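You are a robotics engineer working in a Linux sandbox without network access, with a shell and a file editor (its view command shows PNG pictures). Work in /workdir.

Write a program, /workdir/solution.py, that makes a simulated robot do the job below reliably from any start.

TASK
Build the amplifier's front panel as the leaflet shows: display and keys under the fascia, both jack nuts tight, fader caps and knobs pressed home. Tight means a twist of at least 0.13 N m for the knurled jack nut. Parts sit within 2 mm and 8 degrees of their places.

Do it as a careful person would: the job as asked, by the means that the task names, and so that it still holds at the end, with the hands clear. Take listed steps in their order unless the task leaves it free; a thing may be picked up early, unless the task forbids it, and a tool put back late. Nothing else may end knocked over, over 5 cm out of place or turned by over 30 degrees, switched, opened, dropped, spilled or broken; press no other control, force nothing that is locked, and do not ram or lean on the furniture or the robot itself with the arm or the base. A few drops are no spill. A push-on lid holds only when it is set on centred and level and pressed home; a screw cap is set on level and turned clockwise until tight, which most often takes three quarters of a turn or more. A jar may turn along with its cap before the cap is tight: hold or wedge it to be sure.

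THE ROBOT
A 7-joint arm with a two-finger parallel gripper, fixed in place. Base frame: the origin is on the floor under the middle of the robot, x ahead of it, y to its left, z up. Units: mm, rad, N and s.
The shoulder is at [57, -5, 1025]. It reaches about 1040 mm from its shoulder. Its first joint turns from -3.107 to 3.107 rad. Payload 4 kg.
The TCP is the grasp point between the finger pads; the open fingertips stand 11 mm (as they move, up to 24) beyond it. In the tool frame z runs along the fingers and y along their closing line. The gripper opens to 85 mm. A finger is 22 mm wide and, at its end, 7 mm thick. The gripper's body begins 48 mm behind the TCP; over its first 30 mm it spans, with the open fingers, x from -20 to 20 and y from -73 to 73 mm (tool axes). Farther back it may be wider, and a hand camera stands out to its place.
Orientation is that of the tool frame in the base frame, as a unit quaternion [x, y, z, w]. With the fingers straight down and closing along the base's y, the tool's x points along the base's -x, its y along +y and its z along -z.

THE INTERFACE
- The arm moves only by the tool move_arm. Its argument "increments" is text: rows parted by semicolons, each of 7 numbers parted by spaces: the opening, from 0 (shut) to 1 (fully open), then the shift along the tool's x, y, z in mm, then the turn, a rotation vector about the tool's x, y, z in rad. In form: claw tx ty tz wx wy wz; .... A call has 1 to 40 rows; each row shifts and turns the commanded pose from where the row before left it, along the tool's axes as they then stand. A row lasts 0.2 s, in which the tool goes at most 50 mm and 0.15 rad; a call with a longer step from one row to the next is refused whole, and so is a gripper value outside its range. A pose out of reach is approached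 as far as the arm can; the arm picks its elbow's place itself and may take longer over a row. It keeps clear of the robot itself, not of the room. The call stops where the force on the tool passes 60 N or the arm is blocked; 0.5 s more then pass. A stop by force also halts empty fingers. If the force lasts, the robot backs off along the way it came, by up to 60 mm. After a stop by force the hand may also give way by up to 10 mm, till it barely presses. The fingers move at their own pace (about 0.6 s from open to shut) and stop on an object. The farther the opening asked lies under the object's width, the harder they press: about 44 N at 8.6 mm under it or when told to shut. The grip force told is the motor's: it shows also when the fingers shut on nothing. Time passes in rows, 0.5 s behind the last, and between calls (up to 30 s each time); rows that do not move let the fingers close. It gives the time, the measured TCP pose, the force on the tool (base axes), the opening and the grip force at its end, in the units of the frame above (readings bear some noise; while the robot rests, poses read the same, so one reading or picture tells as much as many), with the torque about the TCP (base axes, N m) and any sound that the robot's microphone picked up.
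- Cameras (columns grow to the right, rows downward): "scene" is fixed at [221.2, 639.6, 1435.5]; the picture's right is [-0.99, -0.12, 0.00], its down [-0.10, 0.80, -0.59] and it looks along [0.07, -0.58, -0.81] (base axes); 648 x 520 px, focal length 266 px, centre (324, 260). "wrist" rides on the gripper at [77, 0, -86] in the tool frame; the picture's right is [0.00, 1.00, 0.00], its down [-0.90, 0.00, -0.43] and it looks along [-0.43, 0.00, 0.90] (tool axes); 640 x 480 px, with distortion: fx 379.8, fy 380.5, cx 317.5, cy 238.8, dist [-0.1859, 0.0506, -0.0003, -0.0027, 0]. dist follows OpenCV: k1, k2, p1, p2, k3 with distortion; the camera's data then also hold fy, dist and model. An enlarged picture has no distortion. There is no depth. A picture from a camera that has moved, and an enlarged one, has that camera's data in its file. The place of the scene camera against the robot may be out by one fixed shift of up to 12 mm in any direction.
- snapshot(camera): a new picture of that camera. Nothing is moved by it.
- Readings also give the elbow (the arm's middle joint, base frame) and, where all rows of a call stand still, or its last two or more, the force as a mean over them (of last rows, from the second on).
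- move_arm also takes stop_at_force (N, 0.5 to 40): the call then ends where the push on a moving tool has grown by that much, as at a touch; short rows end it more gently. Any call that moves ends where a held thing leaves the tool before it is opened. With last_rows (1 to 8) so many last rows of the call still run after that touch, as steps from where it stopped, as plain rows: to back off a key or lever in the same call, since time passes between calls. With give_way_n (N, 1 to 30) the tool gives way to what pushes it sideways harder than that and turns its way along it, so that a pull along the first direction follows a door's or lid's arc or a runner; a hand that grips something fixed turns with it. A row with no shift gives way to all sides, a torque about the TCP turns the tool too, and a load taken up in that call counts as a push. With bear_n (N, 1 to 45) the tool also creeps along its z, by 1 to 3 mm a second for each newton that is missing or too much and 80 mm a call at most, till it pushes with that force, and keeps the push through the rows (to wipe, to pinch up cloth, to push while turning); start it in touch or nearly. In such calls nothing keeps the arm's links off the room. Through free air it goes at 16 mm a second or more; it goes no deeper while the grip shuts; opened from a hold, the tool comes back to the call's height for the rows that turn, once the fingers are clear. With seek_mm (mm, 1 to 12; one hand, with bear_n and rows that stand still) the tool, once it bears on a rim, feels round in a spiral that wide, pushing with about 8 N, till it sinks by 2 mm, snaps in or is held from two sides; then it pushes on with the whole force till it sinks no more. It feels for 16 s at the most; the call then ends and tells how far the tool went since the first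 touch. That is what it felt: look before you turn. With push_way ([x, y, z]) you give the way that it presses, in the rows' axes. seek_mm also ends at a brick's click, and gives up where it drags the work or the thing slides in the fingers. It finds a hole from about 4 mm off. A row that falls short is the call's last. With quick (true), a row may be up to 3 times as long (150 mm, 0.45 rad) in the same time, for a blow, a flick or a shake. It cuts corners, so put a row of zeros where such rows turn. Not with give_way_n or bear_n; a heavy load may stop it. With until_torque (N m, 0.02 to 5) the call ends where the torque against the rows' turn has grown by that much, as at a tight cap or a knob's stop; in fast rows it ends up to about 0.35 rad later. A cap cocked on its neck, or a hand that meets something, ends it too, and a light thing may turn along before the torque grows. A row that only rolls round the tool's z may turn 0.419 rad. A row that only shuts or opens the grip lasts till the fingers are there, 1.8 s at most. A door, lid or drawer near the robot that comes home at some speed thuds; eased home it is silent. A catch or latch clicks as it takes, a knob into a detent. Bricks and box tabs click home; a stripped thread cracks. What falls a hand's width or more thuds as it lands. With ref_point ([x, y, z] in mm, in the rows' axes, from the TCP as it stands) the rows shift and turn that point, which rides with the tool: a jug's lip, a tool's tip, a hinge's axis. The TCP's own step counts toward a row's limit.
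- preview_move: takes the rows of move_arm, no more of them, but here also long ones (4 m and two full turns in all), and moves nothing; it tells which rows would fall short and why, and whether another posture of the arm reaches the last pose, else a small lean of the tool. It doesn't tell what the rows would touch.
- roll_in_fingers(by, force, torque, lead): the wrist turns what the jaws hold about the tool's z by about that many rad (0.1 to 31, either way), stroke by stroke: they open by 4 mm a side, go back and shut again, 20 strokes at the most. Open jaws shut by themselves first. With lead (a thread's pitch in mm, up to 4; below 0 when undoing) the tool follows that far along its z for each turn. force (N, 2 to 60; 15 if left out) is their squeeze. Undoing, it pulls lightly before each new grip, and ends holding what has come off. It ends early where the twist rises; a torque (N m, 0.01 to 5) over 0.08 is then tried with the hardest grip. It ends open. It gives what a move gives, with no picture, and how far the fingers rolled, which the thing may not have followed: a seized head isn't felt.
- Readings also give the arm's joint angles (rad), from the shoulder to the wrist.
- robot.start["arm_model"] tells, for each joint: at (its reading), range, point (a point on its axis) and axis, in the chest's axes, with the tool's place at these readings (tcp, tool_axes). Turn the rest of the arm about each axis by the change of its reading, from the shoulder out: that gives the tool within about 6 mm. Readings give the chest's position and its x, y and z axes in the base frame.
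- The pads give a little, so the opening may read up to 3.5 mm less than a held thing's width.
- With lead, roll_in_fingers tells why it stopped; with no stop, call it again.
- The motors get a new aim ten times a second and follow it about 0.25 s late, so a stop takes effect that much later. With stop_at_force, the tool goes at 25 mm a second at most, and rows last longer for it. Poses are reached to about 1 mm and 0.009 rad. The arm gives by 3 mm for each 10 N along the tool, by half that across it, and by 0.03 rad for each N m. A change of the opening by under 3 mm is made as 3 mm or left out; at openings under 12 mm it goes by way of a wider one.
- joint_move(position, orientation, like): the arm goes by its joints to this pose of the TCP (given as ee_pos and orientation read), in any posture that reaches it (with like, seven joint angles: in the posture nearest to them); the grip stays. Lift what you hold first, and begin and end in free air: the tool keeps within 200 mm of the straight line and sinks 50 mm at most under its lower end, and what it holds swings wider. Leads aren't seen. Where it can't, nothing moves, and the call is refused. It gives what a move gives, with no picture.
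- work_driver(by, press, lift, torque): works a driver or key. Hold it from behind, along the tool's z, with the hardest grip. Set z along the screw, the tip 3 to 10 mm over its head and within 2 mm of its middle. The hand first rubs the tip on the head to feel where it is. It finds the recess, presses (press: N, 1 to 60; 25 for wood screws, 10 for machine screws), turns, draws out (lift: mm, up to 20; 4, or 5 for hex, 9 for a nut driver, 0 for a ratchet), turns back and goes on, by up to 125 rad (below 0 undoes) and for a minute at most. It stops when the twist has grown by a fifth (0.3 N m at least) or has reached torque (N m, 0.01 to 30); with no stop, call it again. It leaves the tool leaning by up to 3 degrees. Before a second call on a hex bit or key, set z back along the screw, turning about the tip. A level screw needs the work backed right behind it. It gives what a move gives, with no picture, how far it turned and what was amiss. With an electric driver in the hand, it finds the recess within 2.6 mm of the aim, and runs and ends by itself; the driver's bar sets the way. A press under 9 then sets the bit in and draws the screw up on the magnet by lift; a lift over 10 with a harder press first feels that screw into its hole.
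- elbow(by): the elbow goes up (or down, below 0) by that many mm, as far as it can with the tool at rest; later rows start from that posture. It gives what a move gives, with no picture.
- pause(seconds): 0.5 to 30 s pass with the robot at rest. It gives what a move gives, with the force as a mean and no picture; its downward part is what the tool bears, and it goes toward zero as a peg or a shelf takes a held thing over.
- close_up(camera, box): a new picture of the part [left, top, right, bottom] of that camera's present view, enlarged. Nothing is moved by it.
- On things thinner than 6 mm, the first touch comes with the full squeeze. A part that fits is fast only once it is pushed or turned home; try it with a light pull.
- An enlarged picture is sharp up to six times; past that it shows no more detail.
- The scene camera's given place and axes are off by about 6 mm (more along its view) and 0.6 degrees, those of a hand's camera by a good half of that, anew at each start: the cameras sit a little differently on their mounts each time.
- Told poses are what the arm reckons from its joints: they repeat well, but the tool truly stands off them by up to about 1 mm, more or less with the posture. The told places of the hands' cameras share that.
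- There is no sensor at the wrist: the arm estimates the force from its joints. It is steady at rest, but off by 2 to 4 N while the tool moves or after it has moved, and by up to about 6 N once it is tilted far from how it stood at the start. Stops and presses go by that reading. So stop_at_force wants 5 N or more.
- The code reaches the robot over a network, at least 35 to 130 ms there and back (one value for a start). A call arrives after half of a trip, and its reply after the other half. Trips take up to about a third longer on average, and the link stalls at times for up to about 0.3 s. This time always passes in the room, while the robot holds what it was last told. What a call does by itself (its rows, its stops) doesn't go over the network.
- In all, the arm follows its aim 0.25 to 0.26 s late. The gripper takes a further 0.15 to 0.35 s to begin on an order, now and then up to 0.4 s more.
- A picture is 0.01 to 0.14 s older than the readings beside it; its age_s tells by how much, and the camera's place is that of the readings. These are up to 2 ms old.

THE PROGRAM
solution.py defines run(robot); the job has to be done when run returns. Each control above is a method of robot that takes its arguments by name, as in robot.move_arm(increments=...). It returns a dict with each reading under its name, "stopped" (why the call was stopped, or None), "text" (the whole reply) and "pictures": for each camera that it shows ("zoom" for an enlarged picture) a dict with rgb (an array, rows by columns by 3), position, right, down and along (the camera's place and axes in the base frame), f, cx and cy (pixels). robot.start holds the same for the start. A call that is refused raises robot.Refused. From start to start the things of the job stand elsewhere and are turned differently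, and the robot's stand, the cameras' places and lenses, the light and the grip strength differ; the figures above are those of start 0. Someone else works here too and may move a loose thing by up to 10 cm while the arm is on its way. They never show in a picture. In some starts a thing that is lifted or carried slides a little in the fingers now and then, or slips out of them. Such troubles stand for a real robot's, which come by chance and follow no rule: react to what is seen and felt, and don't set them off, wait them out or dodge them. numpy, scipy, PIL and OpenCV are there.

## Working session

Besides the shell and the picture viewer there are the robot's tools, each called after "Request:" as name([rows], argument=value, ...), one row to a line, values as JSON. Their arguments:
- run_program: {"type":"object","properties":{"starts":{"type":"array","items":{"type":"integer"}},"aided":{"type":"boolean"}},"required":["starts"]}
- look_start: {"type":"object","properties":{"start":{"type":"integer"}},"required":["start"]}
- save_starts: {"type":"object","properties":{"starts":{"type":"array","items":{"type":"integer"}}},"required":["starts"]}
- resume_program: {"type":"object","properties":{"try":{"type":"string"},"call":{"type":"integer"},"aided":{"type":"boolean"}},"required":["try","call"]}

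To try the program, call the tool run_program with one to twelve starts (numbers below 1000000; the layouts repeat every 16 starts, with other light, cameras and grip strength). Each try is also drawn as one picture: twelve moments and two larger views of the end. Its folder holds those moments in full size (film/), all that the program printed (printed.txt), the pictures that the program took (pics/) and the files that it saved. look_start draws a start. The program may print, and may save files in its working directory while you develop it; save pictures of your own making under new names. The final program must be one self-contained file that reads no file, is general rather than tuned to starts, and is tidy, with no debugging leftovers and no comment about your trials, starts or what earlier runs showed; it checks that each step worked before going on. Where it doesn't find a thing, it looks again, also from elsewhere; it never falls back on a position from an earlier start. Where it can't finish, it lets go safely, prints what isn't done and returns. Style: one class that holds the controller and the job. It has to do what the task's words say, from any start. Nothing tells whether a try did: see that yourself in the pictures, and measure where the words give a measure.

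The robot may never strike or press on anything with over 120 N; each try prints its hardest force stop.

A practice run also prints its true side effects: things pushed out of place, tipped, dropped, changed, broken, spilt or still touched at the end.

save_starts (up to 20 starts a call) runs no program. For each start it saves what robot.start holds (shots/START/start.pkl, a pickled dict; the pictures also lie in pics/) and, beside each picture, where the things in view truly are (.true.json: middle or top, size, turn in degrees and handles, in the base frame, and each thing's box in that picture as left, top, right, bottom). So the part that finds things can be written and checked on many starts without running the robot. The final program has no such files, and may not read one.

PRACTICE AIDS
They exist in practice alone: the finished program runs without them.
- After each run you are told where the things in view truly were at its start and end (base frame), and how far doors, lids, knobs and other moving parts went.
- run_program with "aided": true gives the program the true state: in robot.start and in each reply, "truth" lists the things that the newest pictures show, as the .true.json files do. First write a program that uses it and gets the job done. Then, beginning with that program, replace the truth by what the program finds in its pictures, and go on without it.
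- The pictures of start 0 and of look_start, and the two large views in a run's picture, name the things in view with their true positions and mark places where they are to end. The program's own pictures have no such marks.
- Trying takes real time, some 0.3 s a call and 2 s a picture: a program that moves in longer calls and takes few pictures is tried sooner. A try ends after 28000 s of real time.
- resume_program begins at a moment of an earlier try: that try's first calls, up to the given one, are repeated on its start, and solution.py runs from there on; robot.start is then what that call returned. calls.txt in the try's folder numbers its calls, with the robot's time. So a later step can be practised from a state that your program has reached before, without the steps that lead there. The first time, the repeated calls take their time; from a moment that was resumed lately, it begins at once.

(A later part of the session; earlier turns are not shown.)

```bash
cd /workdir && cat dev/p5_job.py
```

```text
    # ------------------------------------------------------------ finding the parts

    def covers(self):
        """The hulls of the big things on the bench."""
        hulls = moved(prism(oblong(0, 0, 340, 108), 0, 40).hulls + prism(oblong(-243, -218, 94, 40), 0, 11).hulls, self.panel)
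        if self.fascia is not None:
            hulls += moved(prism(oblong(0, 0, 326, 94), 0, 8).hulls + FASCIA.hulls, self.fascia)
        return hulls + self.mounted_hulls(self.panel)

    def mounted_hulls(self, panel):
        return [hull for kind, seat in self.mounted for hull in moved(kind.shape.hulls, panel @ seat)]

    def take_stock(self, view, thorough=False):
        """Bring the list of loose parts up to date with a wide view."""
        plan = plan_of(view, self.panel, self.covers())
        seen = things_in(view, plan, thorough)
        self.loose = seen + [thing for thing in self.loose if not appearance(thing.kind, thing.pose, plan).whole
                             and not any(overlap(thing, other) for other in seen)]
        return plan

    def survey(self, effort=0):
        """Look over the whole bench; each effort looks from elsewhere."""
        self.claw = 1.0
        views = []
        for x, y in ((0, -60), (260, -20), (260, -225), (0, -245), (-260, -225), (-260, -20)):
            self.travel(self.viewpoint(carry(self.panel, (x, y, 0)), 300 - 15 * effort,
                                       -PI / 2 + 0.25 * (0, 0, 1, -1)[effort], (0.15, 0.3)[effort % 2]))
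            views.append(self.look())
            keep("survey", views[-1])  #D
        if not self.covered:
            found = fascia_in(views, rough_fascia(views, self.panel))
            note("fascia %.2f" % found.support, self.show(found.pose))  #D
            self.fascia = found.pose if found.support > 0.5 else None
        if not self.mounted:
            self.display = rough_display(views, self.panel)
        for view in views:
            self.take_stock(view, effort > 0)
        note("stock", self.stock())  #D

    def inspect(self, guess):
        """Look closely at a guessed part and at its neighbours; gives the parts that are truly there."""
        point = middle_of(guess)
        self.claw = 1.0
        self.travel(self.viewpoint(point, 215, rise=0.0))
        view = self.look()
        keep("wide", view)  #D
        plan = self.take_stock(view)
        guesses = [guess] + [thing for thing in self.loose if np.linalg.norm(middle_of(thing) - point) < 50]
        things = []
        for index, guess in enumerate(guesses):
            if not any(overlap(guess, thing) for thing in things):
                self.loose = [thing for thing in self.loose if not overlap(guess, thing)]
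                view = self.look(middle_of(guess), 75)
                thing = identify(guess, view, plan)
                keep("close", view, **(dict(kind=thing.kind.name, pose=thing.pose) if thing else {}))  #D
                if thing and not any(overlap(thing, other) for other in things):
                    things.append(thing)
        self.loose += things
        return things

    def find_small(self, kind, colour):
        """Inspect the likeliest places for a part, until it is found."""
        tried = []
        for _ in range(5):
            guesses = [thing for thing in self.loose if not any(overlap(thing, other) for other in tried)
                       and thing.colour == colour]
            if not guesses:
                break
            tried.append(max(guesses, key=lambda thing: thing.merit + (thing.kind is kind)))
            for thing in self.inspect(tried[-1]):
                if thing.kind is kind and thing.colour == colour:
                    return thing
        return None

    def find_display(self):
        middle = carry(self.display, DISPLAY.middle * UP)
        self.claw = 1.0
        views = []
        stations = [self.viewpoint(middle, 230, pitch=pitch, roll=roll) for pitch, roll in ((-0.1, 0.35), (-0.1, -0.35), (0.65, 0))]
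        for _ in range(3):
            for station in stations:
                self.travel(station)
                views.append(self.look(middle, 140))
            found = display_in(views, self.display)
            face = found.pose[:3, 2] @ self.panel[:3, :3]
            if found.support < 0.3 or face[2] < -0.5 or lettering(found.pose, views) is not None:
                break
            stations = [min((self.viewpoint(middle, 230, math.atan2(-face[1], -face[0]) + aside, -0.2)
                             for aside in span(0.6, 0.3)), key=self.strain)]
        note("display %.2f" % found.support, self.show(found.pose))  #D
        for view in views: keep("display", view, kind="display", pose=found.pose, guess=self.display)  #D
        if found.support < 0.45:
            return None
        thing = Record(kind=DISPLAY, colour="black", pose=found.pose)
        self.loose = [other for other in self.loose if not overlap(thing, other)]
        return thing

    def find(self, kind, colour):
        for effort in range(4):
            if effort:
                self.survey(effort)
            thing = self.find_display() if kind is DISPLAY else self.find_small(kind, colour)
            if thing:
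                return thing
        raise RuntimeError(f"no {colour} {kind.name} was found")

    def panel_in(self, view, blockers=()):
        """Measure the panel frame anew in a view: the job board creeps, and the arm's errors vary by place."""
        shape, blockers = COVERED_BOARD if self.covered else BOARD, self.mounted_hulls(self.panel) + list(blockers)
        rough = search(shape, [self.panel], grid(6, 0.5), [view], 0.5, 300).pose
        found = max((fit(shape, pose, [view], (1.5, 1.5, 0.5, 0.003, 0.003, 0.005), (2, 1.5, 1, 0.7), blockers)
                     for pose in (self.panel, rough)), key=lambda found: found.support)
        note("  panel %.2f" % found.support, found.count, six_of(inverse(self.panel) @ found.pose) * S)  #D
        keep("panel", view, **{"covered" if self.covered else "board": found.pose})  #D
        if found.support < 0.48:
            return self.panel
        self.panel = shift(*found.pose[:2, 3], self.panel[2, 3]) @ turn(z=heading(found.pose))
        self.fascia = self.panel @ FASCIA_SEAT if self.covered else self.fascia
        return found.pose

    # ------------------------------------------------------------ taking and setting down

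    def room(self, apart=None, fascia=True):
        bodies = [(thing.kind.shape, thing.pose) for thing in self.loose if apart is None or not overlap(thing, apart)]
        bodies += [(kind.shape, self.panel @ seat) for kind, seat in self.mounted]
        return height_map(self.panel, bodies + ([(FASCIA, self.fascia)] if fascia and self.fascia is not None else []))

    def awkwardness(self, room, tool, openings):
        """The cost of a pose of the hand; infinite if it is out of reach or touches something."""
        strain = self.strain(tool) if abs(tool[2, 1]) < 0.4 else np.inf
        return strain if strain == np.inf else strain + 2 * abs(tool[2, 1]) + crowding(room, tool, openings)

    def cheapest(self, room, poses, grasp, gap):
        """The least cost of a grasp at any of a thing's poses, and that pose."""
        costs = [self.awkwardness(room, pose @ grasp.tool, (grasp.width, grasp.width + gap)) for pose in poses]
        return min(costs), poses[int(np.argmin(costs))]

    def plan(self, room, starts, goals, grasps):
        """The best grasp that takes a thing from one of the starts to one of the goals, if any."""
        grasps = list(grasps)
        fingers = np.array([grasp.tool[:3, 2] for grasp in grasps]).reshape(-1, 3)
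        first, last = [np.arccos((-fingers @ np.array(poses)[:, 2, :3].T).max(1).clip(-1, 1)) for poses in (starts, goals)]
        bounds = first + 2 * last + [grasp.cost for grasp in grasps]
        best = Record(cost=np.inf)
        for index in np.argsort(bounds):
            if bounds[index] > min(best.cost, 5):
                break
            grasp = grasps[index]
            taking, start = self.cheapest(room, starts, grasp, TAKE_GAP)
            if taking < np.inf:
                leaving, goal = self.cheapest(room, goals, grasp, RELEASE_GAP)
                if grasp.cost + taking + 2 * leaving < best.cost:
                    best = Record(cost=grasp.cost + taking + 2 * leaving, grasp=grasp, start=start, goal=goal)
        return best if best.cost < np.inf else None

    @property
    def holding(self):
        return self.load is not None and self.reading["width"] > 0.6 * self.load.width

    def grip(self, tool, grasp):
        """Go down to a pose and shut the fingers; true if they hold something of the right width."""
        self.settle(shift(z=22) @ tool)
        if not self.move(tool, stride=4, stop_at_force=10):
            return False
        self.set_opening(0)
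        drift = six_of(inverse(tool) @ self.tool) * [1, 0, 1, 0, 1, 0]
        note("  grip", self.reading["width"], drift * S, self.reading["force"])  #D
        if abs(self.reading["width"] - grasp.width) > 2.5:
            self.set_opening(grasp.width + TAKE_GAP)
            return False
        self.load = Record(kind=None, width=grasp.width, held=inverse(grasp.tool @ motion(drift)))
        return True

    def take(self, thing, plan):
        """Take a part, if it still lies where it was seen."""
        grasp = plan.grasp
        self.claw = min(1.0, (grasp.width + TAKE_GAP) / FULL_OPENING)
        self.travel(shift(z=32) @ plan.start @ grasp.tool)
        view = self.look(middle_of(thing), 2 * max(thing.kind.size) + 20)
        found = refit(thing, view, 1.0)
        change = found.pose @ inverse(thing.pose)
        note("  take %.2f" % found.support, carry(change, middle_of(thing)) - middle_of(thing))  #D
        keep("take", view, kind=thing.kind.name, pose=found.pose)  #D
        if found.support < 0.4 or not self.grip(change @ plan.start @ grasp.tool, grasp):
            return False
        self.loose = [other for other in self.loose if not overlap(thing, other)]
        self.load.kind, self.load.colour = thing.kind, thing.colour
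        self.move(shift(z=25) @ self.aim, stride=12)
        return self.holding

    def bring(self, goal):
        """Carry the held part to a pose and see how it sits in the hand; true if it is still there."""
        kind = self.load.kind
        tool = goal @ inverse(self.load.held)
        if np.linalg.norm((tool - self.aim)[:2, 3]) < 10:
            self.move(tool)
        else:
            self.travel(tool)
        if self.holding:
            middle = carry(self.tool @ self.load.held, kind.middle * UP)
            held = held_in(self.look(middle, max(kind.size) + 38, self.reading["width"]), kind, self.load.held)
            self.load.held = self.load.held if held is None else held
        return self.holding

    def push(self, line, limit, floor):
        """Lower the tool toward a pose, giving way sideways, until a snap, a force or a height over the pose."""
        trace = []  #D
        while True:
            force = np.array(self.reading["force"]) - self.unloaded
            miss = (line - self.tool)[:3, 3]
            trace.append("%.1f,%.1f,%.1f F%.0f,%.0f,%.0f" % (*-miss @ self.panel[:3, :3], *force @ self.panel[:3, :3]) + "!" * self.snapped)  #D
            if self.snapped or force[2] > limit or -miss[2] < floor or (line - self.aim)[2, 3] > limit + 10:
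                break
            if force[2] < 5:
                step = shift(*0.6 * miss[:2], -2)
            else:
                step = shift(*(force - force.clip(-2, 2))[:2] / 3, -min(4, 1.5 + (limit - force[2]) / 2))
            if not self.follow(self.path(self.aim, step @ self.aim, 2)):
                break
        note("  push", " | ".join(trace))  #D
        return (self.tool - line)[2, 3]

    def ease(self):
        """Take the push off what the hand rests on."""
        self.follow(self.path(self.aim, self.tool, 8))

    def release(self):
        self.ease()
        self.set_opening(self.reading["width"] + RELEASE_GAP)
        self.load = None
        self.move(shift(z=32) @ self.aim, stride=10)

    def hover(self, pose):
        """Come to rest at a pose, ready to push from there."""
        self.settle(pose)
        self.unloaded = np.array(self.reading["force"])
        self.snapped = False

    def set_down(self, goal):
        """Put the held part on the bench, at a pose."""
        load = self.load
        if self.bring(shift(z=25) @ goal):
            self.hover(shift(z=3) @ goal @ inverse(load.held))
            self.push(goal @ inverse(load.held), 4, -1.5)
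            self.release()
            self.remember(load.kind, load.colour, goal)

    def remember(self, kind, colour, pose):
        if kind is DISPLAY:
            self.display = shift(*carry(pose, kind.middle * UP) - kind.middle * UP) @ turn(z=heading(pose))
        else:
            self.loose.append(Record(kind=kind, colour=colour, pose=pose, merit=1.0))

    def bench_poses(self, room, kind, rest):
        """Poses in which a part may be put down on the job board."""
        ways = [resting(kind, rest)]
        if rest[0] % PI:
            ways = [way for way in alike(kind, ways[0]) if abs(way[2, 0] * way[2, 1]) < 0.01]
        return [self.panel @ shift(*spot) @ turn(z=yaw) @ way for spot in free_spots(room, max(22, kind.size[0] / 2))
                for yaw in np.arange(0, 2 * PI, PI / 6) for way in ways]

    def stopovers(self, room, thing, goals, grasps):
        """Ever wider choices of where to lay a part down: ready for a goal, on its side, or as it lies."""
        kind = thing.kind
        fitting = [grasp for grasp in grasps if self.cheapest(room, goals, grasp, RELEASE_GAP)[0] < 1.5]
        upright = [(0.68, 0, 0), (-0.68, 0, 0)] if kind is DISPLAY else [UPRIGHT]
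        onward = [[self.plan(room, [pose], goals, fitting) for pose in self.bench_poses(room, kind, rest)] for rest in upright]
        for limit in (2.5, 3.5, 6):
            yield [[plan.start for plan in plans if plan and plan.cost < limit] for plans in onward]
        yield [self.bench_poses(room, kind, rest) for rest in kind.rests if rest != ON_HEAD]
        yield [self.bench_poses(room, kind, ON_HEAD)]

    def turn_over(self, thing, goals):
        """Lay a part down again, nearer to the way in which it goes on."""
        room, starts = self.room(thing), alike(thing.kind, thing.pose)
        grasps = list(grasps_of(thing.kind))
        taking = [grasp for grasp in grasps if self.cheapest(room, starts, grasp, TAKE_GAP)[0] < np.inf]
        for choices in self.stopovers(room, thing, goals, grasps):
            plans = [self.plan(room, starts, poses, taking) for poses in choices if poses]
            if any(plans):
                plan = min(filter(None, plans), key=lambda plan: plan.cost)
                self.tell(plan)  #D
                if self.take(thing, plan):
                    self.set_down(plan.goal)
                return
        raise RuntimeError(f"the {thing.kind.name} lies where the hand cannot take it")

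    def put_away(self):
        """Put whatever the hand still holds on the bench."""
        if self.holding and self.load.kind:
            room, load = self.room(), self.load
            goals = [goal for rest in [UPRIGHT] + load.kind.rests for goal in self.bench_poses(room, load.kind, rest)]
            self.set_down(min(goals, key=lambda goal: self.awkwardness(
                room, goal @ inverse(load.held), (load.width, load.width + RELEASE_GAP))))
        self.load = None

    # ------------------------------------------------------------ putting the parts on

    def insert(self, seat):
        """Lower the held part on to its peg, feeling round for it; gives the tool's pose with the part home."""
        kind = self.load.kind
        top, entry = kind.peg - kind.seat, kind.entry - kind.seat
        ring = [(1.2 * math.cos(angle), 1.2 * math.sin(angle)) for angle in np.arange(6) * PI / 3]
        for offsets in ([(0, 0)], [(0, 0)] + ring, np.multiply(ring, 1.9)):
            if not self.bring(shift(z=top + 16) @ self.panel @ seat):
                return None
            view = self.look(carry(self.panel @ seat, top * UP), 220, self.reading["width"])
            panel = self.panel_in(view, moved(kind.shape.hulls, view.tool @ self.load.held))
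            for offset in offsets:
                line = shift(*offset) @ panel @ seat @ inverse(self.load.held)
                self.hover(shift(z=top + 2.5) @ line)
                if not self.holding:
                    return None
                height = self.push(line, 20 if kind is DISPLAY else 9, entry - 2)
                rubs = self.reading["force"][2] - self.unloaded[2] > 4
                if height < entry and (rubs or kind is not DISPLAY):
                    return line
                self.ease()
        return None

    def press(self, kind, seat):
        """Press on a part with the shut fingertips until it snaps."""
        top = self.panel @ seat @ shift(z=kind.size[2])
        room = self.room()
        poses = [self.leaned_into_reach(top @ pointing_down(yaw) @ shift(z=-tip_reach(0)), top[:3, 3])
                 for yaw in np.arange(0, 2 * PI, PI / 4)]
        line = min(poses, key=lambda pose: self.awkwardness(room, shift(z=3) @ pose, (0,)))
        self.set_opening(0)
        self.travel(shift(z=16) @ line)
        self.hover(shift(z=9) @ line)
        self.push(line, 32, -3)
        force = self.reading["force"][2] - self.unloaded[2]
        if force > 30 and not self.snapped:
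            self.follow([shift(*(self.aim - self.tool)[:3, 3] * (HARDEST_PRESS / force - 1)) @ self.aim])
            note("  hard", self.reading["force"], self.snapped)  #D
        self.ease()
        self.move(shift(z=30) @ self.aim)

    def height_over(self, kind, seat):
        """How high over its seat a part is seen, or None if it is not at its place."""
        self.claw = 1.0
        point = carry(self.panel @ seat, kind.middle * UP)
        self.travel(self.viewpoint(point, 190, pitch=-0.15, rise=0.0))
        view = self.look(point, 130)
        pose = self.panel_in(view, moved(kind.shape.hulls, self.panel @ seat)) @ seat
        rough = search(kind.shape, [pose], np.outer(np.arange(-1, 7, 0.4), UP), [view], 0.5).pose
        found = fit(kind.shape, rough, [view], (0.3, 0.3, 1, 0.01, 0.01, 0.02), (1, 0.7, 0.5), self.mounted_hulls(self.panel))
        note("  check %.2f" % found.support, six_of(inverse(pose) @ found.pose) * S)  #D
        keep("check", view, kind=kind.name, pose=found.pose)  #D
        return (found.pose - pose)[2, 3] if found.support > 0.3 else None

    def put_on(self, kind, colour, seat):
        """Fetch a part and set it on its peg; gives the tool's pose with the part home."""
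        short = shift(z=3.5 if kind is DISPLAY else 0)
        for _ in range(8):
            goals = alike(kind, self.panel @ seat @ short)
            thing = self.find(kind, colour)
            plan = self.plan(self.room(thing), alike(kind, thing.pose), goals, grasps_of(kind))
            self.tell(plan)  #D
            if plan is None:
                self.turn_over(thing, goals)
            elif self.take(thing, plan):
                line = self.insert(inverse(self.panel) @ plan.goal @ inverse(short))
                if line is not None:
                    return line
            self.put_away()
        raise RuntimeError(f"the {kind.name} would not go on")

    def install(self, kind, colour, place):
        """Put on a part that snaps home; one that lies on its seat after two hard presses is home too."""
        seat, height, presses = shift(*place, kind.seat), None, 0
        for _ in range(7):
            if height is None:
                line = self.put_on(kind, colour, seat)
                if self.load.width < 40:
                    self.push(line, 18 if kind is VOLUME else 30, -1.5)
                self.release()
                presses = 0
            else:
                self.press(kind, seat)
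                presses += 1
            height = self.height_over(kind, seat)
            if height is not None and (self.snapped and height < 3.5 or presses > 1 and height < 1.5):
                self.mounted.append((kind, seat))
                return
        raise RuntimeError(f"the {kind.name} did not snap home")

    # ------------------------------------------------------------ the nuts

    def stroke_over(self, axis):
        """The longest clockwise swing round a nut that arm and room allow: its first pose and its angle."""
        room, best = self.room(), Record(merit=0.0)
        for pitch in span(0.3, 0.03):
            poses = [shift(*axis, self.panel[2, 3] + NUT.seat + 7) @ pointing_down(yaw, pitch) @ shift(z=-NUT_GRIP)
                     for yaw in np.arange(2 * PI, -PI, -0.12)]
            costs = np.array([self.awkwardness(room, pose, (18, 18 + RELEASE_GAP)) for pose in poses])
            for count in range(6, 21):
                for first in range(len(poses) - count):
                    merit = count / (1 + costs[first:first + count].mean() + 4 * abs(pitch))
                    if merit > best.merit:
                        best = Record(merit=merit, first=poses[first], angle=0.12 * (count - 1))
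        if not best.merit:
            raise RuntimeError("the hand has no room to turn the nut")
        note("  stroke %.2f" % best.angle, "lean %.2f" % lean(best.first @ DOWN), "roll %.2f" % self.posture(best.first)[6])  #D
        return best.first, best.angle

    def turn_nut(self, first, angle, press=0.0):
        """Open, swing back to the first pose, grip the nut and turn it."""
        def swing(pose, by):
            step = 0.33 if lean(first @ DOWN) + lean(pose @ DOWN) < 1e-6 else 0.14
            return spun(pose, np.linspace(0, by, 1 + math.ceil(abs(by) / step)), NUT_GRIP * UP)

        back = swing(self.aim, six_of(first @ inverse(self.aim))[5]) + [first]
        forth = [first] + swing(shift(z=-press) @ first, -angle)
        self.follow(back + forth, [NUT_OPENING / FULL_OPENING] * len(back) + [0.0] * len(forth))
        note("  turn %.2f" % angle, "w", self.reading["width"], self.reading["finger_force"], self.reading["force"], self.reading["clock"], "twist %.2f" % self.reading["torque"][2])  #D

    def bears_twist(self, first):
        """Whether the nut withstands a slow turn with more than the twist asked for."""
        self.turn_nut(first, 0.0)
        turned = self.follow(spun(first, -0.1 * np.arange(1, 7), NUT_GRIP * UP), until_torque=TIGHT_TWIST + TWIST_DOUBT)
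        note("  tight", (self.reading["stopped"] or "no")[:17].replace("stopped in row ", ""))  #D
        return not turned

    def tighten(self, axis, height):
        """Screw down the nut that stands so high on a jack; true once it bears the twist asked for."""
        first, angle = self.stroke_over(axis)
        self.set_opening(18 + TAKE_GAP)
        self.travel(shift(z=22) @ first)
        self.set_opening(NUT_OPENING)
        self.settle(shift(z=14) @ first)
        tight = False
        if self.move(shift(z=height) @ first, stride=4, stop_at_force=10):
            for turns in np.arange(0, height + 3, angle / (2 * PI)):
                self.turn_nut(shift(z=max(0.0, height - 1.2 - turns)) @ first, angle, 1.5 * (turns < 1.3))
                tight = turns > height + 0.7 and self.bears_twist(first) and self.bears_twist(first)
                if tight or self.reading["width"] < 14:
                    break
            self.spy()  #D
            # The wrist springs back from a stop, so the last strokes run on until the pads slip.
            for _ in range(3):
                self.turn_nut(first, angle)
            self.spy()  #D
        self.set_opening(NUT_OPENING)
        self.move(shift(z=35) @ self.aim, stride=10)
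        return tight

    def install_nut(self, place):
        seat, height = shift(*place, NUT.seat), None
        for _ in range(4):
            if height is None:
                self.put_on(NUT, "brass", seat)
                axis, height = carry(self.tool @ self.load.held, 4 * UP)[:2], 5.2
                self.release()
            tight = self.tighten(axis, max(height, 1.0))
            height = self.height_over(NUT, seat)
            if tight and height is not None and height < 2:
                self.mounted.append((NUT, seat))
                return
        raise RuntimeError("the nut did not come tight")

    # ------------------------------------------------------------ the fascia

    def fascia_near(self, pose, view, slack):
        found = fit(FASCIA, pose, [view], slack, (5, 4, 3, 2, 1.5, 1, 0.7), frame=view.tool)
        note("  fascia %.2f" % found.support, found.count, six_of(inverse(pose) @ found.pose) * S)  #D
        keep("fascia", view, fascia=found.pose)  #D
        return found.pose if found.support > 0.55 else None

    def carry_fascia(self, *poses):
        """Move the held fascia through poses and see how it sits in the hand; true if it is still there."""
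        self.move(*[pose @ inverse(self.load.held) for pose in poses], stride=15, swing=0.08)
        if self.holding:
            view = self.look(opening=self.reading["width"])
            pose = self.fascia_near(view.tool @ self.load.held, view, (3, 1, 3, 0.02, 0.04, 0.02))
            self.load.held = self.load.held if pose is None else inverse(view.tool) @ pose
        return self.holding

    def lay_fascia(self):
        """One try at taking the fascia by a handle and lowering it over the controls."""
        plan = self.plan(self.room(fascia=False), [self.fascia], [self.panel @ FASCIA_SEAT], fascia_grasps())
        self.tell(plan)  #D
        if plan is None:
            raise RuntimeError("the fascia lies where the hand cannot take it")
        tool = plan.grasp.tool
        self.claw = (8 + 2 * TAKE_GAP) / FULL_OPENING
        self.travel(shift(z=45) @ plan.goal @ tool)
        seat = self.panel_in(self.look()) @ FASCIA_SEAT
        self.travel(shift(z=50) @ self.fascia @ tool)
        start = self.fascia_near(self.fascia, self.look(), (2, 2, 1, 0.003, 0.003, 0.005))
        if start is None or not self.grip(start @ tool, plan.grasp):
            return
        level = seat[2, 3] + 45
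        lifted = shift(z=level - start[2, 3]) @ start
        yaw = self.yaw_between(lifted @ tool, seat @ tool)
        turned = [shift(*lifted[:3, 3]) @ turn(z=heading(lifted) + yaw * share) for share in np.linspace(0, 1, 13)]
        if not (self.carry_fascia(lifted) and self.carry_fascia(*turned, shift(z=45) @ seat)):
            return
        for _ in range(4):
            if not self.carry_fascia(shift(z=27) @ seat):
                return
            line = seat @ inverse(self.load.held)
            self.hover(shift(z=23) @ line)
            if self.push(line, 7, -2) < 2:
                break
            self.ease()
        self.release()

    def fascia_seated(self):
        self.claw = 1.0
        views = []
        for x, pitch in ((-90, -0.15), (90, 0.45)):
            self.travel(self.viewpoint(carry(self.panel, (x, 0, RAIL_TOP)), 190, pitch=pitch))
            views.append(self.look())
        seat = self.panel @ FASCIA_SEAT
        found = fit(FASCIA, seat, views, (2, 2, 4, 0.05, 0.03, 0.01), (5, 4, 3, 2, 1.5, 1, 0.7), self.mounted_hulls(self.panel))
        note("  seated %.2f" % found.support, six_of(inverse(seat) @ found.pose) * S)  #D
        for view in views: keep("seated", view, fascia=found.pose)  #D
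        corners = np.c_[oblong(0, 0, 320, 88), np.zeros(4)]
        return found.support > 0.6 and np.abs(carry(found.pose, corners) - carry(seat, corners)).max() < 2.5

    def install_fascia(self):
        for effort in range(4):
            if effort:
                self.survey(effort)
            if self.fascia is not None:
                self.lay_fascia()
                self.load = None
                if self.fascia_seated():
                    self.fascia, self.covered = self.panel @ FASCIA_SEAT, True
                    return
        raise RuntimeError("the fascia would not go on")

    # ------------------------------------------------------------ the job

    def steps(self):
        """The steps of the leaflet, in order."""
        step = functools.partial
        return ([("display", step(self.install, DISPLAY, "black", DISPLAY_PLACE))]
                + [(f"{colour} key", step(self.install, KEY, colour, place)) for colour, place in KEY_PLACES.items()]
                + [("fascia", self.install_fascia)]
                + [(f"nut {n}", step(self.install_nut, place)) for n, place in enumerate(JACK_PLACES, 1)]
                + [(f"fader cap {n}", step(self.install, FADER, "black", place)) for n, place in enumerate(FADER_PLACES, 1)]
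                + [(f"{colour} tone knob", step(self.install, TONE, colour, place)) for colour, place in TONE_PLACES.items()]
                + [("volume knob", step(self.install, VOLUME, "silver", VOLUME_PLACE))])

    def withdraw(self):
        if self.panel is not None:
            self.put_away()
            self.travel(self.viewpoint(carry(self.panel, (0, -20, 0)), 330))

    def build(self):
        left = self.steps()
        try:
            if self.panel is None:  #D
                self.prepare()  #D
            left = left[self.skip:]  #D
            #F self.find_panel()
            #F self.calibrate()
            #F self.survey()
            while left:
                self.checkpoint(left)  #D
                left[0][1]()
                del left[0]
        except (RuntimeError, self.robot.Refused) as trouble:
            print(f"Stopped: {trouble}. Not done: {', '.join(name for name, _ in left)}.")
        else:
            print("The front panel is built.")
        self.withdraw()
```

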